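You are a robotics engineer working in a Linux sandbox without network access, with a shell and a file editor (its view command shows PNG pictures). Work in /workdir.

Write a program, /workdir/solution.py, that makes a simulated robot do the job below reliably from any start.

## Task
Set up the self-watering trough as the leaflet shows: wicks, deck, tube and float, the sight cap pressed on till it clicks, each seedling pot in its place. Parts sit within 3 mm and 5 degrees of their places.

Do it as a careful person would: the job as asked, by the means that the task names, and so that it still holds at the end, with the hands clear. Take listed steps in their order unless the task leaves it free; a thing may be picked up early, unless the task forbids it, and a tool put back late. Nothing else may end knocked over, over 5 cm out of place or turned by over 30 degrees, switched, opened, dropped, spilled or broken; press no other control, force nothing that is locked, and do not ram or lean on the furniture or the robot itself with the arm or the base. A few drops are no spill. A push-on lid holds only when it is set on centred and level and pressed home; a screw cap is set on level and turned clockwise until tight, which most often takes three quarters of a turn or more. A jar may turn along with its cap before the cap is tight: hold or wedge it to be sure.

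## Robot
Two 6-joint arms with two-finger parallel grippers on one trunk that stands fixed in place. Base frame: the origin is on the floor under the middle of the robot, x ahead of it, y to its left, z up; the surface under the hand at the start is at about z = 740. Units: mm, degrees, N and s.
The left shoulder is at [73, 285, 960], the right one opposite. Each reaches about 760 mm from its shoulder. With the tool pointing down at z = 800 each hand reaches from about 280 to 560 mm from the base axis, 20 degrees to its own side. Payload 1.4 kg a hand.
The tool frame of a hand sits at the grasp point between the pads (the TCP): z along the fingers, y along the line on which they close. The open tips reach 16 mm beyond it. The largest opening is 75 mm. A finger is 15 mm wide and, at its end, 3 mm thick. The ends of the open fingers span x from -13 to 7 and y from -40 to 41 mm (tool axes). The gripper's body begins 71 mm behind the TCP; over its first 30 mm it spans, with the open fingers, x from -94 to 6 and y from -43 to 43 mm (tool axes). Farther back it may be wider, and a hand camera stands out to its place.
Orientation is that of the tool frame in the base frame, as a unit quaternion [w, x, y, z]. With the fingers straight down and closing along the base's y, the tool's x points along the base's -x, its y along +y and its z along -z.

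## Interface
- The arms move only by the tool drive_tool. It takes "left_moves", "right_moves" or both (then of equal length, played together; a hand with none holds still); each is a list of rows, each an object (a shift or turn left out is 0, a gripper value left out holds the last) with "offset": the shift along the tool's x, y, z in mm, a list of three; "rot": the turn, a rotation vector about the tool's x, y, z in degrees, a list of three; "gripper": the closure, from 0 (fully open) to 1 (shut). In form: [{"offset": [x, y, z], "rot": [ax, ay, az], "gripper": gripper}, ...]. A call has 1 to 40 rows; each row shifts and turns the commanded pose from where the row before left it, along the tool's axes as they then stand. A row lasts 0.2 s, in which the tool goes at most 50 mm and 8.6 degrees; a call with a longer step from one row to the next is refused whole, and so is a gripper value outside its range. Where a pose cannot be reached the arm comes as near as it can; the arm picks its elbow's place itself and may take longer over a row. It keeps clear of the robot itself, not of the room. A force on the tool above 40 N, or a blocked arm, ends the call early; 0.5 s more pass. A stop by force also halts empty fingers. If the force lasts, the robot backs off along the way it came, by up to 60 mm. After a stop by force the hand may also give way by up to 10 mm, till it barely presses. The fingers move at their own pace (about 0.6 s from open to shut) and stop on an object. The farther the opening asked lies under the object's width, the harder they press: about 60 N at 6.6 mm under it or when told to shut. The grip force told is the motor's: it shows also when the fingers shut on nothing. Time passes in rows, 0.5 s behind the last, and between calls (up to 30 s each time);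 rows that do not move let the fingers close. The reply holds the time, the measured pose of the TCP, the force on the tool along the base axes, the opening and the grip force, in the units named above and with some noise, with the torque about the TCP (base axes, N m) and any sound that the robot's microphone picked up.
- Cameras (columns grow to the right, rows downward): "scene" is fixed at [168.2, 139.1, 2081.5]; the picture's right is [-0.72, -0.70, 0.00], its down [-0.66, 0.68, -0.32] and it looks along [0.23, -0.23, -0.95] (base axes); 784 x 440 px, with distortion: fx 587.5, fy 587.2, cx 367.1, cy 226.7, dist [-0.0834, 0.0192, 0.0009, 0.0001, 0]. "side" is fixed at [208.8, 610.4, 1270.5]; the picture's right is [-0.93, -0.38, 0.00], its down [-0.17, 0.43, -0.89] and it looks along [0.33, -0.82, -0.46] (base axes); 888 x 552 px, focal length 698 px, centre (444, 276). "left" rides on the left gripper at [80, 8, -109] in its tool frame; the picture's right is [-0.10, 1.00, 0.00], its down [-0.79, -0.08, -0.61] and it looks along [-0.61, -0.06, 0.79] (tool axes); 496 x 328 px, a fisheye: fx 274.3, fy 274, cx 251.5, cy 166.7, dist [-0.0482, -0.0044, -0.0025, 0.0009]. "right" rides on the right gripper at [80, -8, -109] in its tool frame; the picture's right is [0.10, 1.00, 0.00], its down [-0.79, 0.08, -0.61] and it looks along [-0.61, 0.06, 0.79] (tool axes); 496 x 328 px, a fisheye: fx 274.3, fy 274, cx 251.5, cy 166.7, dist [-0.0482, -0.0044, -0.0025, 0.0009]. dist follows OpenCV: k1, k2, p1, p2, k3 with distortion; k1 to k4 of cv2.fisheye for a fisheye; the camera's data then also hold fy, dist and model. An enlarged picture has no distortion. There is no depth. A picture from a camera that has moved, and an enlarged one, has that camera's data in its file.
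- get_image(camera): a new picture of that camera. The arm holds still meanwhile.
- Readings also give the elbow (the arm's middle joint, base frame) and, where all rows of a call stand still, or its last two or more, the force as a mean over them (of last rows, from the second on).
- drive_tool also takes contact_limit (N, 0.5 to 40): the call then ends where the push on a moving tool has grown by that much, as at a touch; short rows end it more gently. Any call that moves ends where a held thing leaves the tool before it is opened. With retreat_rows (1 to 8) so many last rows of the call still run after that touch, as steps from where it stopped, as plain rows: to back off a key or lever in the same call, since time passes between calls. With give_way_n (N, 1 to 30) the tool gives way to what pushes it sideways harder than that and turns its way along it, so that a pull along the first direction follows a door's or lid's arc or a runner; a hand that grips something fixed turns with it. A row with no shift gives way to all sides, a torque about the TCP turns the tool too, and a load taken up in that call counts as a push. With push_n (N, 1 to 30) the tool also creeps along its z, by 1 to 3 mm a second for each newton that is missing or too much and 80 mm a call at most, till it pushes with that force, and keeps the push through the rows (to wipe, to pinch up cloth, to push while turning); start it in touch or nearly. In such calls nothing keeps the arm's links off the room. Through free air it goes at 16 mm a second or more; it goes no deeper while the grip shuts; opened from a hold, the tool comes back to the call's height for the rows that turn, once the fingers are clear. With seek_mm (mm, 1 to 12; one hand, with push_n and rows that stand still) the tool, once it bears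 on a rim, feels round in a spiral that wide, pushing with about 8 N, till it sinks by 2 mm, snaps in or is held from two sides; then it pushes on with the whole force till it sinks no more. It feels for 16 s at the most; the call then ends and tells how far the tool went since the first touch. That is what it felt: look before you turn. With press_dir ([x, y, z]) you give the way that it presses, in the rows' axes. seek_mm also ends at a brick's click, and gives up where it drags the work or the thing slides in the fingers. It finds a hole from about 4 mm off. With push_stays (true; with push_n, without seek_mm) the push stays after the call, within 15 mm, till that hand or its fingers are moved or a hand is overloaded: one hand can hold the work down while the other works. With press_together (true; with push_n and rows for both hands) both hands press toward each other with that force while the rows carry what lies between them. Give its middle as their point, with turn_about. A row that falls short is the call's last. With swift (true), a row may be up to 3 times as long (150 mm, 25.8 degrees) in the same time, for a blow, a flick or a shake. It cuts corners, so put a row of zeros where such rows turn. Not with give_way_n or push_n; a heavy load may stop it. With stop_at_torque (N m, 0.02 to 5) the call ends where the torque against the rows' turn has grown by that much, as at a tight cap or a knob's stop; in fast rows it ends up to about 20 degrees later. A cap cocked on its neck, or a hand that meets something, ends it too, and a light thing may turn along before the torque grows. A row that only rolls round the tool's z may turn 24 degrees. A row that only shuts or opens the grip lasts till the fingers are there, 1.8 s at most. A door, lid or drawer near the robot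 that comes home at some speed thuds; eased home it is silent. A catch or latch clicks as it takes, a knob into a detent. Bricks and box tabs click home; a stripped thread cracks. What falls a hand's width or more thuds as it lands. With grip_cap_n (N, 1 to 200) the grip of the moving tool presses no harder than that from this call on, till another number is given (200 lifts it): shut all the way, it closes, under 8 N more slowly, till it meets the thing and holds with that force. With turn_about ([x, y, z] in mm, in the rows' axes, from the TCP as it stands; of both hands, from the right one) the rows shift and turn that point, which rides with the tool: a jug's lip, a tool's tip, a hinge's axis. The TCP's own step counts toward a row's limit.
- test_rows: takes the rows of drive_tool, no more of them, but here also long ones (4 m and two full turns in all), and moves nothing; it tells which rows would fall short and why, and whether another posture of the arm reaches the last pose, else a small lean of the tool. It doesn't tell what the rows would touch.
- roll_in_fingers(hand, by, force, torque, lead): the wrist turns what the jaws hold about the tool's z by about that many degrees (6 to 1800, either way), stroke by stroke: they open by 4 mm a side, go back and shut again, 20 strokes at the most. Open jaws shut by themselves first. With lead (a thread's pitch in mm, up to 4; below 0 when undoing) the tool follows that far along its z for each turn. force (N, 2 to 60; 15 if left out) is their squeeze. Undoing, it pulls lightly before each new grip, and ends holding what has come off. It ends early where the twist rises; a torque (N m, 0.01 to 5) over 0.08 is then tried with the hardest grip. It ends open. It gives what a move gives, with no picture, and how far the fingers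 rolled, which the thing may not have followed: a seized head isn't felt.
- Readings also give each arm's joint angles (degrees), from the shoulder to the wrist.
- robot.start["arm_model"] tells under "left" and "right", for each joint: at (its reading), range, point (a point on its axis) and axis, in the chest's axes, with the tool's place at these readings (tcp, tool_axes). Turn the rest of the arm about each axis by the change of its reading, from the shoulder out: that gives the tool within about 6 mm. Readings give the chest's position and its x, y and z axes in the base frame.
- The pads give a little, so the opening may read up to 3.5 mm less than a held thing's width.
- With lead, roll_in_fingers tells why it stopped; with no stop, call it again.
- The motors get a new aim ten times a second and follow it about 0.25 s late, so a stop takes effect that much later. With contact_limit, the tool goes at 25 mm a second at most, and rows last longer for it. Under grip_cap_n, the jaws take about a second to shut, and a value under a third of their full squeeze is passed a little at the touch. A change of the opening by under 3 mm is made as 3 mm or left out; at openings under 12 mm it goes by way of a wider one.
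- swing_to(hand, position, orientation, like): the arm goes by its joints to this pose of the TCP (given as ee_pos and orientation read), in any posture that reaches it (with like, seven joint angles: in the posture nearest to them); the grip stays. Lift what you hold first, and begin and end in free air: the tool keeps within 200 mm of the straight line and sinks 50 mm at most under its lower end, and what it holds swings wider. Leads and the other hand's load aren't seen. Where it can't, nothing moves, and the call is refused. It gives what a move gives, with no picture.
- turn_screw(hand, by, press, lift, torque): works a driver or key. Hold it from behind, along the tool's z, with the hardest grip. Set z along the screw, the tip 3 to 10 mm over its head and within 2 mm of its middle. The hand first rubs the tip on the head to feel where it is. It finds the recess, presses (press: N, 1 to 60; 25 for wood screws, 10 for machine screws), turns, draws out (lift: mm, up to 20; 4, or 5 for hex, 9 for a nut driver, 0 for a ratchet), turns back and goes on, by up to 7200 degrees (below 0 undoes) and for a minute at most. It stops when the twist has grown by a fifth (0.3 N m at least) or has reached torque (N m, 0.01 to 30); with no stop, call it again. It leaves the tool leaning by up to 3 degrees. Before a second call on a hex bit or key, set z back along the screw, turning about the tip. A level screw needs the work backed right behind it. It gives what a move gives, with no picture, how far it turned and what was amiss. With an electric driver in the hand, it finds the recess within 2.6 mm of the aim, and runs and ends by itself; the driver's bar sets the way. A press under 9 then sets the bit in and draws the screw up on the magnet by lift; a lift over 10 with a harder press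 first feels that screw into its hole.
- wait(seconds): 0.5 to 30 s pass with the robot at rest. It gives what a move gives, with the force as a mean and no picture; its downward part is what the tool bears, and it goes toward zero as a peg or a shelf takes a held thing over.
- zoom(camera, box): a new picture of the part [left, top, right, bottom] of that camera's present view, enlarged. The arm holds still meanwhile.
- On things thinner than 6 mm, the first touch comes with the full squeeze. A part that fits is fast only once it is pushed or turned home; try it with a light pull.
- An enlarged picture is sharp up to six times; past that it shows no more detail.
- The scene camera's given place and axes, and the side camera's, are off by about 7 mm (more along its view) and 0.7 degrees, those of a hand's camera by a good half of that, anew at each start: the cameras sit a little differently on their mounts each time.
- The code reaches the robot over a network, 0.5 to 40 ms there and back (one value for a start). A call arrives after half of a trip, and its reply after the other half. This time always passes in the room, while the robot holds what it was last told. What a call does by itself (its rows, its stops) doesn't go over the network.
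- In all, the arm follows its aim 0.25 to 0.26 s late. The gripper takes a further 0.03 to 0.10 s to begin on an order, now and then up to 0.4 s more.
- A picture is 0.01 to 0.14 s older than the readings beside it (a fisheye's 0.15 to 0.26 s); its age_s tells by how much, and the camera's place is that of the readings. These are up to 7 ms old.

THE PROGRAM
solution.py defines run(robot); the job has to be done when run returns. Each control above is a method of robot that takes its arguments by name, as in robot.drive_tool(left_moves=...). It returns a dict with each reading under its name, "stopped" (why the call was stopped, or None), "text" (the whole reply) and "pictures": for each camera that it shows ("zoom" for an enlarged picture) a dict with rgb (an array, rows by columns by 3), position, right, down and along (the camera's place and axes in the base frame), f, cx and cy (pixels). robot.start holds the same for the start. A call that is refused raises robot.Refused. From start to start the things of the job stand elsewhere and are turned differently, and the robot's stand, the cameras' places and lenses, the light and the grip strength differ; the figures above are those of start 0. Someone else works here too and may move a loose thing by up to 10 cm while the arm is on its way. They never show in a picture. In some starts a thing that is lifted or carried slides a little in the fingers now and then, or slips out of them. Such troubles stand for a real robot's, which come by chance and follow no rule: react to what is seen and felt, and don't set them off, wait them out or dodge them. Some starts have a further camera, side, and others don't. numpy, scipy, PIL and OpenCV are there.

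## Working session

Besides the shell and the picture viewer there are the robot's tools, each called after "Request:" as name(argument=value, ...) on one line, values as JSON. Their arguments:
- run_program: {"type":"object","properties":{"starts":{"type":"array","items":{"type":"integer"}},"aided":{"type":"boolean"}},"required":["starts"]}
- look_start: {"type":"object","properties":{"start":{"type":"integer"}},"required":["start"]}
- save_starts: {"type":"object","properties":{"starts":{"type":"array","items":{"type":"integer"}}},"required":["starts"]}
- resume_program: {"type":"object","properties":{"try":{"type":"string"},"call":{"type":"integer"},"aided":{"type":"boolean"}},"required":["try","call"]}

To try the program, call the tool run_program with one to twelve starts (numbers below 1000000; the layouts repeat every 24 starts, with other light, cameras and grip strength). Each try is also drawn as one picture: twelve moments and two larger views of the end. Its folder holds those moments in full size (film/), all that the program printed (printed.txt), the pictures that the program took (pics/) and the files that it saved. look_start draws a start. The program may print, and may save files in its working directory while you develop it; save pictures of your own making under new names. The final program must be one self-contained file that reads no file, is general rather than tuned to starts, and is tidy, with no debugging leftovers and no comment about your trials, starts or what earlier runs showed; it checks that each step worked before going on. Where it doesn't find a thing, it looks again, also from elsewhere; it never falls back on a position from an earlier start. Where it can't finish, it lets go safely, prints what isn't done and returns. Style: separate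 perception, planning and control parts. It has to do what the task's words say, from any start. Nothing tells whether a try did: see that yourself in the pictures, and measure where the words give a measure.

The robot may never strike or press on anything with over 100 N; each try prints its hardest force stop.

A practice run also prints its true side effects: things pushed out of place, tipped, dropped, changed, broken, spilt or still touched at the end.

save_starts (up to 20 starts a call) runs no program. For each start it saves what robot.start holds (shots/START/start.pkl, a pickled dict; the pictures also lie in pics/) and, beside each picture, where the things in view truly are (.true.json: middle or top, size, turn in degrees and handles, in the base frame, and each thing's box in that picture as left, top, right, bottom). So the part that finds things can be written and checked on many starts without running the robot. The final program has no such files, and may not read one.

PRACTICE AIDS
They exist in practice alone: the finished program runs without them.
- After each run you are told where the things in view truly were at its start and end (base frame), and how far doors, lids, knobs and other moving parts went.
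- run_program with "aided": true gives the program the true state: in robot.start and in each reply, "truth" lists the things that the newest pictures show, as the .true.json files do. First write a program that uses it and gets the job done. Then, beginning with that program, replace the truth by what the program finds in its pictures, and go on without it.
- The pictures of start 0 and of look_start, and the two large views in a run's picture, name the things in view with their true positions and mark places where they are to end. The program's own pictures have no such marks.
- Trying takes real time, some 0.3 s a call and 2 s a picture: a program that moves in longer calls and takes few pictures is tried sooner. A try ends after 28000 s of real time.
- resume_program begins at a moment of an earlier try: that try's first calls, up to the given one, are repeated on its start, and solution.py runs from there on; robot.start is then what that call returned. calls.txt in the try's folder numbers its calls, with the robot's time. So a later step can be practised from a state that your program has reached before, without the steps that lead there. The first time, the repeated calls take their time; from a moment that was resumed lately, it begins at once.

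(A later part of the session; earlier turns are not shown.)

```bash
cd /workdir/dev; sed -i 's/019_/020_/' t13.py; OMP_NUM_THREADS=1 python3 t13.py | cut -c1-200
```

```text
(15, 'touch') moved [0. 0. 0.] F [-1.2 -0.5  3.7] tau [ 0.21 -1.51 -0.51  0.21 -0.11  0.01] e [ 0.04 -0.94 -0.59  1.27 -0.16  0.15] 
(15, (0, 0, -6)) moved [-0.2  0.1 -0.5] F [-1.2 -0.8  6.1] tau [ 0.08 -2.55 -1.    0.26  0.    0.  ] e [ 0.06 -1.58 -0.7   2.03 -0.15  0.17] 
(15, (0, 0, -12)) moved [-0.3  0.2 -0.9] F [-2.4 -1.9  9. ] tau [ 0.05 -3.58 -1.15  0.6  -0.04  0.02] e [ 0.08 -2.24 -0.82  2.8  -0.15  0.19] 
(15, (0, 0, -20)) moved [ 0.1  0.  -1.3] F [-3.4 -3.  10.8] tau [-0.07 -4.1  -1.06  0.96  0.02  0.02] e [ 0.03 -3.09 -1.05  3.88 -0.16  0.14] 
(15, (0, 0, -28)) moved [ 0.   0.  -1.8] F [-5.  -2.5 13.4] tau [ 0.66 -5.11 -1.37  1.15 -0.23  0.04] e [ 0.04 -4.05 -1.05  4.84 -0.16  0.15] 
(15, (6, 4, -20)) moved [ 0.6  0.3 -1.5] F [-4.3 -3.8 10.4] tau [-0.04 -3.64 -0.51  1.35  0.01 -0.02] e [ 0.13 -3.21 -0.76  5.11 -0.1   0.28] 
(15, (-6, -4, -20)) moved [-0.8  0.4 -1.2] F [-0.9 -0.3 11.6] tau [ 0.17 -5.19 -2.54  0.01 -0.07  0.02] e [ 0.05 -2.82 -1.59  2.9  -0.13  0.07] 
(15, (-4, 6, -20)) moved [-2.   2.3 -1.4] F [-2.7 -3.1 10.6] tau [-0.24 -4.11 -1.18  0.84  0.06 -0.07] e [-0.36 -3.25 -0.73  3.78 -0.08 -0.52] 
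(15, (4, -6, -20)) moved [ 0.8 -0.7 -1.3] F [-2.5 -1.2 11.6] tau [ 0.38 -4.81 -1.86  0.54 -0.12 -0.01] e [ 0.66 -2.78 -1.68  4.33 -0.35  0.43] 
(15, (0, 0, -20)) moved [-0.1  0.2 -1.5] F [-1.9 -1.5 10.7] tau [ 0.09 -4.46 -1.75  0.46 -0.05 -0.04] e [-0.05 -3.09 -0.99  3.79 -0.6  -0.35] 
(15, (0, 0, -8)) moved [ 0.   0.2 -0.5] F [-0.1  0.5  7.1] tau [ 0.23 -3.33 -1.8  -0.14 -0.09  0.01] e [-0.05 -1.78 -0.81  2.3  -0.6  -0.36] 
(15, (0, 0, 0)) moved [-0.2  0.5 -0.1] F [-0.3 -0.4  3.1] tau [-0.   -1.31 -0.55  0.11 -0.03 -0.05] e [ 0.01 -1.03 -0.39  1.01 -0.55 -0.34] 
(15, 'free') moved [-0.6 -0.2  0.5] F [ 0.   0.1 -0.3] tau [ 0.05  0.13  0.06 -0.01 -0.07  0.01] e [-0.03  0.27 -0.12 -0.3  -0.52 -0.24] 
(-10, 'touch') moved [0. 0. 0.] F [-2.1 -1.6  1.9] tau [ 0.08 -0.34  0.22  0.71  0.01 -0.01] e [-0.05 -2.51  2.32 -1.35  0.18 -0.02] 
(-10, (0, 0, -6)) moved [0.2 0.8 0.1] F [0.6 1.2 2.8] tau [ 0.18 -1.45 -0.75 -0.05 -0.1   0.08] e [-0.02 -2.14  0.13  0.32  0.11  0.01] 
(-10, (0, 0, -12)) moved [ 1.1  1.1 -0.5] F [-0.4  0.3  5.7] tau [ 0.24 -2.51 -1.01  0.43 -0.11  0.  ] e [-0.05 -0.88 -3.69  2.78  0.16 -0.01] 
(-10, (0, 0, -20)) moved [ 1.   1.3 -1.1] F [-0.7 -0.3  7.1] tau [ 0.12 -3.03 -1.15  0.65 -0.08 -0.  ] e [-0.04 -3.59  0.11  1.54  0.1  -0.01] 
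(-10, (0, 0, -28)) moved [ 1.2  1.2 -1.6] F [ 0.5 -0.3 10.4] tau [-0.24 -4.7  -1.96  0.66  0.06 -0.03] e [-0.07 -4.85  1.    1.91  0.1  -0.03] 
(-10, (6, 4, -20)) moved [ 1.2  1.2 -1.5] F [-1.4  0.1 10.6] tau [ 0.43 -4.51 -1.7   0.97 -0.23  0.06] e [ 0.03 -5.34  3.79 -0.39  0.08  0.06] 
(-10, (-6, -4, -20)) moved [-2.  -0.6 -1.7] F [ 1.7  2.  10.7] tau [ 0.19 -5.24 -2.69  0.08 -0.14  0.02] e [-0.06 -5.97  4.41 -2.24  0.13 -0.08] 
(-10, (-4, 6, -20)) moved [-2.7  1.6 -1.6] F [-0.4 -1.6  8.9] tau [-0.44 -3.66 -1.29  0.92  0.09 -0.04] e [ -0.54 -11.4   16.01  -7.05   0.17  -0.6 ] 
(-10, (4, -6, -20)) moved [-0.5 -1.4 -1.8] F [1.8 2.2 9.8] tau [ 0.3  -4.85 -2.47  0.06 -0.11 -0.04] e [ 0.63 -8.88 10.78 -4.62 -0.07  0.43] 
(-10, (0, 0, -20)) moved [-1.2 -0.3 -1.7] F [-0.2 -0.4  9.8] tau [-0.05 -4.25 -1.69  0.76 -0.06 -0.04] e [-0.03 -9.92 12.94 -5.62  0.01 -0.21] 
(-10, (0, 0, -8)) moved [-1.5 -0.5 -0.7] F [1.1 2.2 6.2] tau [ 0.46 -3.11 -1.63 -0.02 -0.22  0.02] e [-0.02 -9.03 13.61 -7.18  0.01 -0.21] 
(-10, (0, 0, 0)) moved [-2.  -0.9 -0.2] F [1.3 2.6 4.2] tau [ 0.53 -2.37 -1.44 -0.32 -0.27  0.02] e [-0.01 -9.76 16.8  -9.63  0.02 -0.33] 
(-10, 'free') moved [-4.  -2.7  1.1] F [1.1 0.9 0.2] tau [ 0.   -0.35 -0.38 -0.29 -0.   -0.02] e [ -0.01  -8.91  17.72 -10.65   0.07  -0.23] 
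(40, 'touch') moved [0. 0. 0.] F [-2.3 -2.5  5.4] tau [-0.22 -1.93 -0.29  0.12  0.07 -0.  ] e [ 0.08 -1.59 -0.1   1.03  0.13 -0.07] 
(40, (0, 0, -6)) moved [ 0.1  0.1 -0.4] F [-4.1 -3.3  8.6] tau [ 0.08 -3.06 -0.47  0.19  0.02 -0.01] e [ 0.08 -2.43 -0.14  1.91  0.13 -0.07] 
(40, (0, 0, -12)) moved [ 0.2 -0.1 -0.9] F [-6.6 -5.  11.4] tau [ 0.21 -3.83 -0.16  0.5   0.01  0.01] e [ 0.05 -3.32 -0.07  2.73  0.11 -0.1 ] 
(40, (0, 0, -20)) moved [ 0.1 -0.3 -1.5] F [-9.1 -6.1 15.5] tau [ 0.6  -5.27 -0.34  0.6  -0.09  0.04] e [ 0.09 -4.55  0.15  3.7   0.24 -0.22] 
(40, (0, 0, -28)) moved [ 0.1 -0.4 -2.2] F [-13.6 -10.1  22.7] tau [ 0.53 -7.59 -0.19  1.   -0.01  0.  ] e [ 0.13 -5.75  0.3   4.77  0.4  -0.12] 
(40, (6, 4, -20)) moved [ 0.6 -0.1 -1.6] F [-11.4  -9.5  17.4] tau [ 0.04 -5.49  0.53  1.24  0.12 -0.04] e [ 0.2  -5.14  0.79  4.87  0.34 -0.07] 
(40, (-6, -4, -20)) moved [-0.3 -0.2 -1.3] F [-7.4 -6.7 15.8] tau [-0.17 -5.61 -0.79  0.27  0.17 -0.04] e [ 0.1  -3.86 -0.72  2.75  0.47 -0.22] 
(40, (-4, 6, -20)) moved [-1.7  2.  -1.7] F [-10.4  -8.6  18. ] tau [ 0.12 -6.03 -0.14  0.77  0.16 -0.07] e [-0.15 -4.65  0.59  3.16  0.81 -0.83] 
(40, (4, -6, -20)) moved [ 0.7 -0.7 -1.7] F [-11.4  -7.3  19.3] tau [ 0.87 -6.69 -0.57  0.6  -0.08  0.02] e [ 1.   -4.41  0.03  3.51  0.82 -0.07] 
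(40, (0, 0, -20)) moved [ 0.3 -0.2 -1.5] F [-9.6 -7.8 17.4] tau [ 0.13 -5.99 -0.42  0.6   0.08 -0.04] e [ 0.13 -4.53  0.14  3.62  0.24 -0.69] 
(40, (0, 0, -8)) moved [ 0.5 -0.3 -0.6] F [-4.5 -5.1 10.5] tau [-0.5  -3.72 -0.49  0.25  0.24 -0.08] e [ 0.1  -2.74 -0.02  1.99  0.23 -0.71] 
(40, (0, 0, 0)) moved [ 0.5 -0.5 -0.1] F [-3.4 -1.7  6.1] tau [ 0.5  -2.19 -0.36  0.12 -0.1  -0.03] e [ 0.08 -1.59  0.    0.81  0.21 -0.72] 
(40, 'free') moved [ 0.4 -0.1  1.1] F [ 1.   1.6 -0.6] tau [ 0.3  -0.06 -0.51 -0.31 -0.09  0.02] e [ 0.13  0.08  0.02 -0.88  0.28 -0.58] 
(60, 'touch') moved [0. 0. 0.] F [-0.8 -1.3  4.9] tau [-0.3  -1.51 -0.35  0.04  0.13 -0.03] e [ 0.09 -1.5   0.05  0.93  0.22 -0.33] 
(60, (0, 0, -6)) moved [1.1 0.8 0.5] F [-2.9 -2.5  9.1] tau [-0.06 -2.54 -0.16  0.32  0.03 -0.03] e [ 0.04 -2.45  0.11  1.42  0.07 -0.36] 
(60, (0, 0, -12)) moved [7.7 6.2 6.7] F [-2.6 -1.9 11.8] tau [ 0.07 -3.62 -0.86  0.14 -0.01 -0.  ] e [ 0.06 -3.01 -0.42  0.17  0.2  -0.31] 
(60, (0, 0, -20)) moved [13.7 11.2 12.9] F [-4.7 -2.9 15.1] tau [ 0.35 -4.56 -0.75  0.24 -0.08  0.06] e [ 0.04 -3.99 -0.68 -0.94  0.15 -0.32] 
(60, (0, 0, -28)) moved [21.2 17.4 19.1] F [-3.  -1.3 17.8] tau [ 0.4  -6.14 -2.22 -0.36 -0.05  0.04] e [ 0.02 -4.56 -1.45 -2.15  0.09 -0.41] 
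(60, (6, 4, -20)) moved [21.7 17.9 16.8] F [-1.   0.2  9.4] tau [ 0.33 -3.67 -1.79 -0.56 -0.03  0.09] e [ 0.12 -3.73 -0.74 -2.47  0.17 -0.3 ] 
(60, (-6, -4, -20)) moved [19.2 16.5 24.5] F [1.2 1.  9.8] tau [-0.02 -3.97 -2.45 -0.77  0.01  0.  ] e [-0.07 -2.76 -2.07 -5.16 -0.09 -0.43] 
(60, (-4, 6, -20)) moved [19.3 18.7 21. ] F [ 1.4 -0.5  8.1] tau [-0.48 -3.31 -1.94 -0.64  0.02 -0.17] e [-0.59 -3.39 -1.16 -3.97 -0.18 -0.86] 
(60, (4, -6, -20)) moved [20.4 17.3 20.8] F [-1.4  1.8 10.8] tau [ 1.04 -4.06 -2.06 -0.52 -0.2   0.22] e [ 0.81 -3.21 -1.55 -3.73  0.03  0.01] 
(60, (0, 0, -20)) moved [19.7 18.  20.5] F [-0.1 -0.3 11.1] tau [-0.05 -4.26 -2.13 -0.63 -0.02 -0.  ] e [ 0.   -3.27 -1.34 -3.86 -0.42 -0.27] 
(60, (0, 0, -8)) moved [15.5 14.4 16.1] F [1.  1.7 5.1] tau [ 0.38 -2.16 -1.57 -0.46 -0.14  0.06] e [-0.03 -1.52 -1.39 -3.67 -0.53 -0.33] 
(60, (0, 0, 0)) moved [ 9.1  8.9 10. ] F [0.9 0.8 2.5] tau [-0.01 -1.08 -0.86 -0.25  0.02  0.03] e [-0.04 -0.77 -0.89 -2.42 -0.52 -0.3 ] 
(60, 'free') moved [-2.  -0.5 -0.6] F [ 1.1  0.2 -0.8] tau [-0.25  0.19 -0.14 -0.05  0.05 -0.03] e [-0.03  0.45  0.03 -0.48 -0.47 -0.33] 
```

```bash
cd /workdir; cat > dev/ed.py <<'E'
def sub(p,a,b):
    p='/workdir/'+p; s=open(p).read(); assert s.count(a)==1,(p,a,s.count(a)); open(p,'w').write(s.replace(a,b))
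def between(p,a,b,new):
    p='/workdir/'+p; s=open(p).read(); i=s.index(a); j=s.index(b,i) if b else len(s); open(p,'w').write(s[:i]+new+s[j:])
E
cd dev; python3 - <<'E'
from ed import *
between('src/h_hand.py',"    def push(","    def open(",'''    def bear(self, stages, point):
        """Passes through stages (true pose, force), leading the soft joints so that a point of the tool exerts that force.

        Tells whether something clicked.
        """
        path, pose, force = [], self.pose, self.load
        for next_pose, next_force in stages:
            d = twist_between(pose, next_pose)
            n = int(max(np.linalg.norm(d[:3]) / 2, np.linalg.norm(d[3:]) / (1.5 * DEG), np.linalg.norm(next_force - force) / 1.5, 2)) + 1
            for s in np.arange(1, n + 1) / n:
                T = blend(pose, next_pose, s)
                f = T[:3, :3].T @ (force + s * (next_force - force))
                torques = self.arm.jacobian(self.arm.solve(T)[0]).T @ np.r_[f, np.cross(point, f)] / DEG
                path.append(self.arm.solve(self.tool.told_for(T))[0] + torques / self.arm.STIFFNESS)
            pose, force = next_pose, next_force
        self.load = force * self.drive(np.array(path), touching=True)
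        return "click" in self.reply["text"].lower()

''')
sub('src/h_hand.py',"""        if np.linalg.norm(twist_between(self.arm.pose(q[-1]), self.tool.told)[:3]) > 25:
            self.aim, self.lead = self.tool.told, Lead()
            return False
        if not touching:
            self.lead.learn(ways[-1], q[-1] - self.arm.solve(self.tool.told)[0], np.abs(q[-1] - q[0]).max())
        return True
""","""        if touching:
            return True
        if np.linalg.norm(twist_between(self.arm.pose(q[-1]), self.tool.told)[:3]) > 25:
            self.aim, self.lead = self.tool.told, Lead()
            return False
        self.lead.learn(ways[-1], q[-1] - self.arm.solve(self.tool.told)[0], np.abs(q[-1] - q[0]).max())
        return True
""")
sub('src/h_hand.py',"        q = np.vstack([self.arm.solve(self.tool.told)[0], path])\n","        q, self.load = np.vstack([self.arm.solve(self.tool.told)[0], path]), np.zeros(3)\n")
sub('src/h_hand.py',"self.aim, self.lead = self.tool.told, Lead()\n        self.held","self.aim, self.lead, self.load = self.tool.told, Lead(), np.zeros(3)\n        self.held")
sub('src/a_geometry.py',"    FLIP = np.diag([-1.0, 1.0, -1.0])\n","    FLIP = np.diag([-1.0, 1.0, -1.0])\n    STIFFNESS = np.array([80e3, 80e3, 80e3, 10e3, 10e3, 10e3]) * DEG      # N mm for a degree\n")
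sub('dev/log.py',"""_trace(Hand,'push',None,lambda s,f,t,**k:f"{f} {k} at {s.pose[:3,3]} F {s.force}")""","""_trace(Hand,'bear',None,lambda s,st,p:f"load {st[-1][1]} miss {apply(s.pose,p)-apply(st[-1][0],p)} turn {_dg(twist_between(st[-1][0],s.pose))[3:]} F {s.force}")""")
E
cat > r.py <<'E'
def resumed(job):
    for h in job.hands: h.load=np.zeros(3)
    H=job.handler; hand=next(h for h in job.hands if h.held); seat=job.hop.target.seat; cap=hand.held
    def look():
        view=hand.camera.look_at(np.vstack([apply(cap.pose,CAP.corners()),apply(seat.guide.pose,ring_points(30,45))]),5)
        for t in (job.bench.deck,seat.guide,cap): job.eyes.measure(hand,view,t)
        P('   rel',_rel(seat,cap),'tube lean',seat.guide.pose[:2,2]/DEG,'cap lean',cap.pose[:2,2]/DEG)
    u=unit(-hand.pose[:3,0]*(1,1,0)+hand.pose[:3,2]*(1,1,0))
    def at(off,h,th): return H.holding_at(hand,frame(rot(np.cross(UP,u)*th*DEG),seat.pose[:3,3]+off*u+h*UP))
    foot=lambda: cap.local[:3,3]
    hand.settle(at(1.5,14.5,10),0.6,4,foot()); look()
    hand.settle(at(1.5,14.5,10),0.6,4,foot())
    hand.bear([(at(1.5,10,10),np.zeros(3)),(at(0,9,10),-2.5*UP-0.3*u)],foot()); look()
    hand.bear([(at(0,8,0),-3.5*UP-0.5*u),(at(0,6,0),-4*UP)],foot()); look()
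    for f in (8,12,16,20,25):
        c=hand.bear([(at(0,3,0),-f*UP)],foot()); look()
        if c: break
    hand.bear([(at(0,1,0),0*UP)],foot()); look()
    cap.seat(seat); H.release(hand,job.hop.target); H.inspect(hand,cap)
E
cd ..; python3 dev/build.py dev/log.py runs/018_start3/ck223 dev/r.py
```

```text
(no output)
```

Request:
resume_program(try="018_start3", call=223)

```text
start 3: the program ran to its end; ended at 367 s after 27 calls; force stops 0; side effects: none; picture: runs/021_start3/film.png
truly, at the start (base frame, mm): watering trough middle [536.0, -190.0, 771.0], turned -88.0 degrees; clay wick middle [386.0, -249.0, 758.0], turned -36.0 degrees; clay wick middle [439.0, -251.0, 758.0], turned -81.0 degrees; clay wick middle [422.0, -218.0, 758.0], turned -65.0 degrees; pot deck middle [559.0, 136.0, 754.0], turned 141.0 degrees; level tube middle [266.0, -261.0, 775.0], turned 39.0 degrees; level float middle [334.0, -137.0, 789.0], turned -82.0 degrees; pink seedling pot middle [502.0, -426.0, 787.0], turned -95.0 degrees; yellow seedling pot middle [419.0, -472.0, 787.0], turned 170.0 degrees; blue seedling pot middle [388.0, -312.0, 787.0], turned -120.0 degrees; sight cap middle [419.0, -150.0, 755.0], turned 22.0 degrees; parts block middle [329.0, -94.0, 748.0], turned -82.0 degrees; filter screen middle [438.0, -565.0, 757.0], turned -90.0 degrees; valve wheel middle [348.0, -615.0, 753.0], turned -90.0 degrees; filter bowl middle [533.0, -580.0, 767.0], turned -90.0 degrees
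truly, at the end (base frame, mm): watering trough middle [536.0, -190.0, 771.0], turned -88.0 degrees; clay wick middle [532.0, -91.0, 766.0], turned -84.0 degrees; clay wick middle [534.0, -149.0, 766.0], turned -83.0 degrees; clay wick middle [537.0, -230.0, 766.0], turned -64.0 degrees; pot deck middle [535.0, -189.0, 804.0], turned -88.0 degrees; level tube middle [539.0, -288.0, 783.0], turned 45.0 degrees; level float middle [540.0, -288.0, 792.0], turned -126.0 degrees; pink seedling pot middle [502.0, -426.0, 787.0], turned -95.0 degrees; yellow seedling pot middle [419.0, -472.0, 787.0], turned 170.0 degrees; blue seedling pot middle [388.0, -312.0, 787.0], turned -120.0 degrees; sight cap middle [548.0, -288.0, 838.0], turned 180.0 degrees; trough leaflet middle [802.0, -178.0, 873.0], turned -92.0 degrees; parts block middle [328.0, -94.0, 748.0], turned -82.0 degrees; filter bowl middle [533.0, -580.0, 767.0], turned -90.0 degrees; filter screen middle [438.0, -565.0, 757.0], turned -90.0 degrees; plant carton back bottom flap middle [332.0, 620.0, 751.0], turned to 0.0 degrees (shut 90.0, open 0.0)
truly, parts that move: plant carton back bottom flap turns from 90 (shut) to 0 (open) degrees: 0 at the start, 0 to 0 on the way, 0 at the end; plant carton right bottom flap turns from 90 (shut) to 0 (open) degrees: -0 at the start, -0 to -0 on the way, -0 at the end; plant carton back wall turns from 90 (shut) to 0 (open) degrees: 178 at the start, 178 to 178 on the way, 178 at the end
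the sight cap doesn't sit right
```

```bash
cd /workdir; cut -c1-250 runs/021*/out.txt
```

```text
    settle 4 left [-0.28  0.18  0.03] 0.2 F [0.8 0.1 0.1]
  m1 c228 deck/seated True n29 found 1.00 score 0.84 sur 0 d [ 0.86 -1.01  0.18] lean 0.1 at [ 538. -203.  790.]
  m2 c228 tube/seated True n43 found 1.00 score 0.73 sur 0 d [ 0.24 -0.06 -0.28] lean 0.2 at [ 538. -302.  748.]
  m3 c228 sight cap/held True n96 found 0.93 score 0.74 sur 0 d [-0.07  0.01  0.03] lean 0.2 at [ 539. -302.  821.]
   rel rel [ 0.79  0.05 13.94] off 0.82 lean 10.0 tube lean [-0.11  0.07] cap lean [ 9.32 -3.21]
    settle 1 left [-0.35 -0.05 -0.86] 0.4 F [-1.4  0.5 -0.2]
   bear c230 -> False load [-0.28  0.1  -2.5 ] miss [ 0.53  0.06 -0.57] turn [-0.07  0.15 -0.15] F [0.4 0.1 5. ]
  m4 c231 deck/seated True n44 found 1.00 score 0.83 sur 2 d [-0.81  1.34 -0.92] lean 0.2 at [ 538. -203.  790.]
  m- c231 tube/seated None
  m5 c231 sight cap/held True n95 found 0.94 score 0.73 sur 0 d [ 0.12 -0.    0.03] lean 0.2 at [ 539. -302.  816.]
   rel rel [ 0.6  -0.55  8.67] off 0.83 lean 10.3 tube lean [-0.12  0.05] cap lean [ 9.5  -3.61]
   bear c232 -> False load [-0. -0. -4.] miss [1.63 0.38 3.63] turn [-0.4  -0.18 -0.22] F [-3.6 -0.2  6.2]
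  m6 c233 deck/seated True n27 found 1.00 score 0.82 sur 2 d [-0.51  0.26 -1.53] lean 0.1 at [ 538. -203.  790.]
  m- c233 tube/seated None
  m7 c233 sight cap/held True n85 found 0.91 score 0.75 sur 0 d [ 0.07 -0.01  0.04] lean 0.1 at [ 541. -302.  818.]
   rel rel [ 1.98 -0.62 10.16] off 2.10 lean 0.2 tube lean [-0.13  0.04] cap lean [-0.35 -0.07]
   bear c234 -> False load [-0. -0. -8.] miss [ 1.01 -0.92  5.79] turn [-0.15 -0.68 -0.02] F [-2.9 -0.5 12.3]
  m8 c235 deck/seated True n21 found 1.00 score 0.83 sur 2 d [-1.02 -0.6  -1.52] lean 0.2 at [ 538. -203.  790.]
  m- c235 tube/seated None
  m9 c235 sight cap/held True n86 found 0.95 score 0.76 sur 0 d [ 0.11 -0.05  0.04] lean 0.1 at [ 541. -302.  818.]
   rel rel [ 2.06 -0.53 10.06] off 2.15 lean 0.8 tube lean [-0.13  0.04] cap lean [-0.92  0.1 ]
   bear c236 -> False load [ -0.  -0. -12.] miss [0.35 0.22 4.71] turn [-0.18 -0.35 -0.33] F [-2.3 -0.6 16.3]
  m10 c237 deck/seated True n19 found 1.00 score 0.84 sur 3 d [-2.55  0.25 -2.68] lean 0.6 at [ 538. -203.  790.]
  m- c237 tube/seated None
  m11 c237 sight cap/held True n84 found 0.92 score 0.77 sur 0 d [-0.13  0.05  0.08] lean 0.3 at [ 541. -302.  817.]
   rel rel [ 2.67 -0.7   9.87] off 2.79 lean 0.6 tube lean [-0.14  0.03] cap lean [-0.77  0.11]
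   STOP 238 stopped in row 5 (right hand): the arm was blocked; the commanded pose is now the measured one
   TEXT 238 ['stopped in row 5 (right hand): the arm was blocked; the commanded pose is now the measured one']
   bear c238 -> False load [ -0.  -0. -16.] miss [11.33 -1.75 17.14] turn [-0.02 -3.28  1.01] F [ 0.1  0.2 -0.1]
  m12 c239 deck/seated True n27 found 0.96 score 0.81 sur 3 d [ 2.01 -1.41  1.89] lean 0.3 at [ 538. -203.  790.]
  m13 c239 tube/seated True n53 found 0.81 score 0.56 sur 11 d [-0.62 -0.1   0.93] lean 0.4 at [ 538. -302.  748.]
  m14 c239 sight cap/held True n91 found 0.93 score 0.78 sur 1 d [-0.44  0.14  0.09] lean 0.7 at [ 547. -303.  823.]
   rel rel [ 8.73 -1.11 15.35] off 8.83 lean 2.6 tube lean [-0.09  0.07] cap lean [-2.66 -0.05]
   STOP 240 stopped in row 15 (right hand): the arm was blocked; the commanded pose is now the measured one
   TEXT 240 ['stopped in row 15 (right hand): the arm was blocked; the commanded pose is now the measured one']
   bear c240 -> False load [ -0.  -0. -20.] miss [ 6.11 -0.81  7.6 ] turn [-0.37 -2.38  0.75] F [-2.7 -0.2  3.2]
  m15 c241 deck/seated True n26 found 0.96 score 0.79 sur 4 d [-0.09  1.18 -0.92] lean 0.3 at [ 538. -203.  790.]
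  m16 c241 tube/seated True n14 found 0.93 score 0.67 sur 6 d [-0.11 -0.18  0.61] lean 0.2 at [ 538. -302.  748.]
  m17 c241 sight cap/held True n81 found 0.86 score 0.74 sur 1 d [-0.3   0.09  0.1 ] lean 0.6 at [ 545. -304.  819.]
   rel rel [ 6.89 -2.35 11.05] off 7.30 lean 2.4 tube lean [-0.08  0.11] cap lean [-2.52  0.1 ]
   STOP 242 stopped in row 18 (right hand): the arm was blocked; the commanded pose is now the measured one
   TEXT 242 ['stopped in row 18 (right hand): the arm was blocked; the commanded pose is now the measured one']
   bear c242 -> False load [ -0.  -0. -25.] miss [ 9.45 -1.79  8.3 ] turn [-0.31 -3.08  1.09] F [-1.2 -0.2  3.9]
  m18 c243 deck/seated True n23 found 0.87 score 0.62 sur 5 d [1.05 1.12 0.07] lean 0.7 at [ 538. -203.  790.]
  m19 c243 tube/seated True n19 found 0.74 score 0.54 sur 56 d [0.03 1.36 1.82] lean 0.5 at [ 539. -300.  750.]
  m20 c243 sight cap/held True n74 found 0.95 score 0.79 sur 1 d [-0.33  0.09  0.1 ] lean 0.6 at [ 548. -304.  820.]
   rel rel [ 9.15 -3.64 10.13] off 9.84 lean 3.0 tube lean [-0.12 -0.3 ] cap lean [-2.98  0.55]
   bear c244 -> False load [0. 0. 0.] miss [2.95 0.63 7.95] turn [-0.28 -0.04 -0.13] F [ 0.3 -0.6  2.2]
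  m21 c245 deck/seated True n26 found 1.00 score 0.84 sur 2 d [-0.81  0.51  0.16] lean 0.4 at [ 538. -203.  790.]
  m- c245 tube/seated None
  m22 c245 sight cap/held True n80 found 0.93 score 0.78 sur 1 d [-0.49  0.15  0.  ] lean 0.9 at [ 541. -301.  818.]
   rel rel [ 3.   -0.55  7.81] off 3.06 lean 0.2 tube lean [-0.11 -0.31] cap lean [ 0.09 -0.39]
release [c245 339s] F [ 0.3 -0.6  2.2]
    settle 1 left [-2.15  0.58 -0.03] 0.2 F [0.9 0.6 0.7]
  m23 c250 deck/seated True n84 found 0.95 score 0.78 sur 1 d [-0.12 -0.9   0.75] lean 0.2 at [ 538. -203.  790.]
  m- c250 tube/seated None
  m24 c250 sight cap/seated False n74 found 0.31 score 0.19 sur 1 d [ 0.41 -0.78 -0.34] lean 1.0 at [ 538. -301.  810.]
!! the sight cap doesn't sit right
   inspect c250 -> None sight cap rel [0. 0. 0.] off 0.00 lean 0.0
END 250 348 s, cpu 2
```

```bash
cd /workdir/dev; OMP_NUM_THREADS=1 python3 vm2.py 021:228r 021:231r 021:233r 021:237r 021:245r 021:250r
```

```text
(no output)
```

View /workdir/v/a.png

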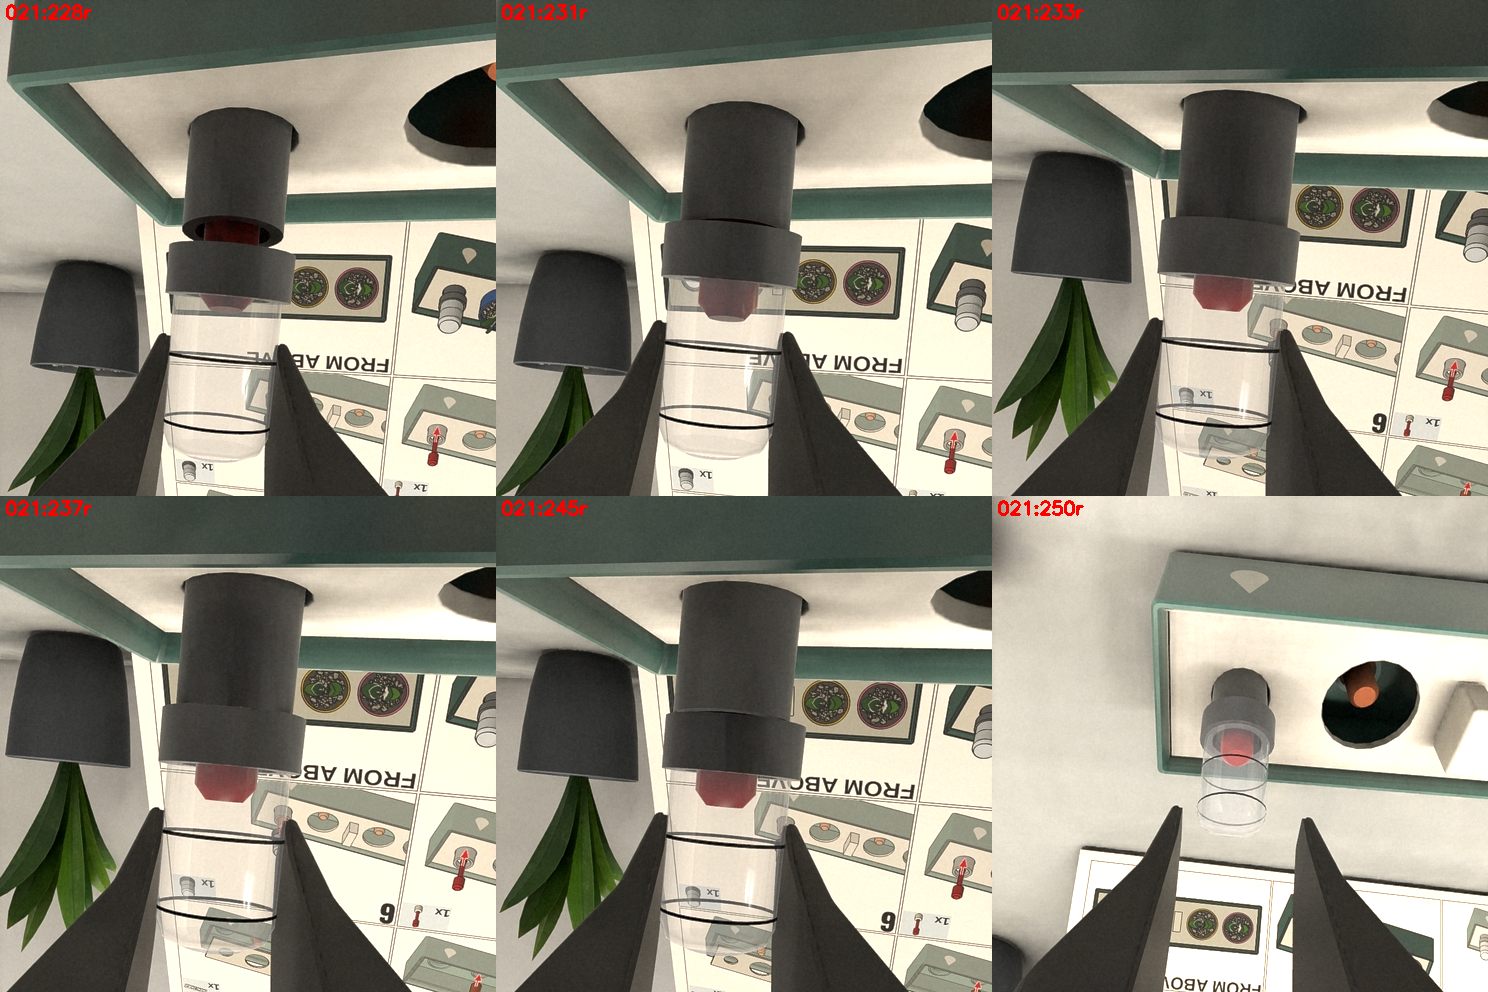

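```bash
cd /workdir/dev; python3 - <<'E'
from ed import *
between('dev/r.py',"    hand.bear([(at(1.5,10,10)","    cap.seat(seat)",'''    hand.bear([(at(1.5,10,8),np.zeros(3)),(at(0,9,8),-2.5*UP-1.5*u)],foot()); look()
    for th in (6,4,2,0):
        hand.bear([(at(0,min(seat.height(cap),9),th),-4*UP-1.5*u)],foot()); look()
    for f in (10,16,22,28):
        h=seat.height(cap); T=at(0,h,0)
        c=hand.bear([(T,-4*UP),(T,-f*UP),(T,-f*UP),(T,-4*UP)],foot()); look()
        if c: break
    hand.bear([(at(0,seat.height(cap),0),0*UP)],foot()); look()
''')
E
cd ..; python3 dev/build.py dev/log.py runs/018_start3/ck223 dev/r.py
```

```text
(no output)
```

Request:
resume_program(try="018_start3", call=223)

```text
start 3: the program ran to its end; ended at 381 s after 31 calls; force stops 0; side effects: none; picture: runs/022_start3/film.png
truly, at the start (base frame, mm): watering trough middle [536.0, -190.0, 771.0], turned -88.0 degrees; clay wick middle [386.0, -249.0, 758.0], turned -36.0 degrees; clay wick middle [439.0, -251.0, 758.0], turned -81.0 degrees; clay wick middle [422.0, -218.0, 758.0], turned -65.0 degrees; pot deck middle [559.0, 136.0, 754.0], turned 141.0 degrees; level tube middle [266.0, -261.0, 775.0], turned 39.0 degrees; level float middle [334.0, -137.0, 789.0], turned -82.0 degrees; pink seedling pot middle [502.0, -426.0, 787.0], turned -95.0 degrees; yellow seedling pot middle [419.0, -472.0, 787.0], turned 170.0 degrees; blue seedling pot middle [388.0, -312.0, 787.0], turned -120.0 degrees; sight cap middle [419.0, -150.0, 755.0], turned 22.0 degrees; parts block middle [329.0, -94.0, 748.0], turned -82.0 degrees; filter screen middle [438.0, -565.0, 757.0], turned -90.0 degrees; valve wheel middle [348.0, -615.0, 753.0], turned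 -90.0 degrees; filter bowl middle [533.0, -580.0, 767.0], turned -90.0 degrees
truly, at the end (base frame, mm): watering trough middle [536.0, -190.0, 771.0], turned -88.0 degrees; clay wick middle [532.0, -91.0, 766.0], turned -84.0 degrees; clay wick middle [534.0, -149.0, 766.0], turned -83.0 degrees; clay wick middle [537.0, -230.0, 766.0], turned -64.0 degrees; pot deck middle [536.0, -190.0, 804.0], turned -88.0 degrees; level tube middle [539.0, -288.0, 783.0], turned 39.0 degrees; level float middle [540.0, -288.0, 792.0], turned -119.0 degrees; pink seedling pot middle [502.0, -426.0, 787.0], turned -95.0 degrees; yellow seedling pot middle [419.0, -472.0, 787.0], turned 170.0 degrees; blue seedling pot middle [388.0, -312.0, 787.0], turned -120.0 degrees; sight cap middle [547.0, -293.0, 838.0], turned 179.0 degrees; trough leaflet middle [802.0, -178.0, 873.0], turned -92.0 degrees; parts block middle [328.0, -94.0, 748.0], turned -82.0 degrees; filter bowl middle [533.0, -580.0, 767.0], turned -90.0 degrees; filter screen middle [438.0, -565.0, 757.0], turned -90.0 degrees; plant carton back bottom flap middle [332.0, 620.0, 751.0], turned to 0.0 degrees (shut 90.0, open 0.0)
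truly, parts that move: plant carton back bottom flap turns from 90 (shut) to 0 (open) degrees: 0 at the start, 0 to 0 on the way, 0 at the end
the sight cap doesn't sit right
```

```bash
cd /workdir; grep -v "^  m" runs/022*/out.txt | cut -c1-250
```

```text
    settle 4 left [-0.9   0.39 -0.35] 0.3 F [-0.9  0.3  0.7]
   rel rel [ 1.58  0.37 14.3 ] off 1.64 lean 9.9 tube lean [-0.12  0.09] cap lean [ 9.08 -3.52]
    settle 1 left [ 0.1   0.2  -0.38] 0.4 F [-1.5 -0.3  0.3]
   bear c230 -> False load [-1.41  0.51 -2.5 ] miss [1.5  1.04 0.06] turn [-0.19  0.13  0.43] F [ 0.9 -0.6  3.4]
   rel rel [ 1.74 -1.3   9.32] off 2.19 lean 8.3 tube lean [-0.12  0.07] cap lean [ 7.38 -3.52]
   bear c232 -> False load [-1.41  0.51 -4.  ] miss [ 1.03  0.38 -0.  ] turn [ 0.02 -0.35  0.17] F [-2.3 -0.8  6.7]
   rel rel [ 1.84 -1.17  9.38] off 2.20 lean 5.7 tube lean [-0.12  0.07] cap lean [ 5.08 -2.34]
   bear c234 -> False load [-1.41  0.51 -4.  ] miss [ 1.5  -0.14  0.7 ] turn [ 0.06 -0.2   0.06] F [0.8 0.  6. ]
   rel rel [ 1.34 -0.69  9.64] off 1.53 lean 3.9 tube lean [-0.13  0.07] cap lean [ 3.5  -1.33]
   bear c236 -> False load [-1.41  0.51 -4.  ] miss [ 1.68 -0.74  0.94] turn [-0.06 -0.05  0.05] F [ 1.1 -0.1  5.8]
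   rel rel [ 1.45 -1.66  9.72] off 2.22 lean 2.2 tube lean [-0.13  0.07] cap lean [ 1.88 -0.91]
   bear c238 -> False load [-1.41  0.51 -4.  ] miss [ 0.87 -0.84  1.17] turn [-0.1  -0.07  0.24] F [-0.1  0.   6.1]
   rel rel [ 0.64 -1.68 10.01] off 1.81 lean 0.3 tube lean [-0.13  0.07] cap lean [-0.18 -0.27]
   bear c240 -> False load [-0. -0. -4.] miss [ 1.35 -1.44  1.46] turn [ 0.12 -0.22  0.12] F [-0.4 -0.6  3.4]
   rel rel [ 0.35 -1.53 10.13] off 1.59 lean 0.2 tube lean [-0.14  0.07] cap lean [-0.04 -0.07]
   bear c242 -> False load [-0. -0. -4.] miss [ 0.97 -0.51  0.47] turn [0.11 0.03 0.21] F [ 1.4 -0.1  3.7]
   rel rel [ 0.55 -1.51 10.08] off 1.63 lean 0.3 tube lean [-0.14  0.07] cap lean [ 0.1  -0.12]
   bear c244 -> False load [-0. -0. -4.] miss [ 0.84 -1.85  0.93] turn [ 0.24 -0.1   0.36] F [-1.1  0.2  3.6]
   rel rel [ 0.99 -1.12 10.05] off 1.52 lean 0.1 tube lean [-0.12  0.08] cap lean [-0.1  -0.04]
   bear c247 -> False load [-0. -0. -4.] miss [ 0.56 -0.81  0.43] turn [0.07 0.1  0.2 ] F [ 0.4 -0.2  3.6]
   rel rel [ 0.19 -1.01  9.99] off 1.05 lean 0.5 tube lean [-0.12  0.08] cap lean [ 0.06 -0.34]
   bear c249 -> False load [0. 0. 0.] miss [ 2.17 -1.02  2.64] turn [-0.26 -0.52  0.11] F [-1.3  0.6  0.3]
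   rel rel [ 0.92 -1.51 11.1 ] off 1.79 lean 0.3 tube lean [-0.12  0.08] cap lean [-0.32 -0.1 ]
release [c250 115s] F [-1.3  0.6  0.3]
    settle 0 left [ 0.19  0.55 -1.72] 0.1 F [ 1.4  0.3 -0.2]
!! the sight cap doesn't sit right
   inspect c254 -> None sight cap rel [0. 0. 0.] off 0.00 lean 0.0
END 254 123 s, cpu 2
```

```bash
cd /workdir/dev; cat > t14.py <<'E'
from vm import *
run=sys.argv[1]; ims=[]; M=meas(run)
for c in map(int,sys.argv[2:]):
    m=[m for m in M if m['call']==c and m['kind']=='sight cap'][0]
    v=getview(run,c); p=v.project(m['fit'][:3,3]); r=26*m['f']/m['fit'][2,3]
    A=np.array([[-250/r,0,250+p[0]*250/r],[0,-250/r,250+p[1]*250/r]]); im=cv2.warpAffine(v.rgb[:,:,::-1],A,(500,500),flags=cv2.INTER_CUBIC)
    im=(255*(im/255.)**0.55).astype(np.uint8); cv2.putText(im,str(c),(5,18),0,0.6,(0,0,255),2); ims.append(im)
grid(ims,3)
E
OMP_NUM_THREADS=1 python3 t14.py 022 231 233 235 239 245 248
```

```text
(no output)
```

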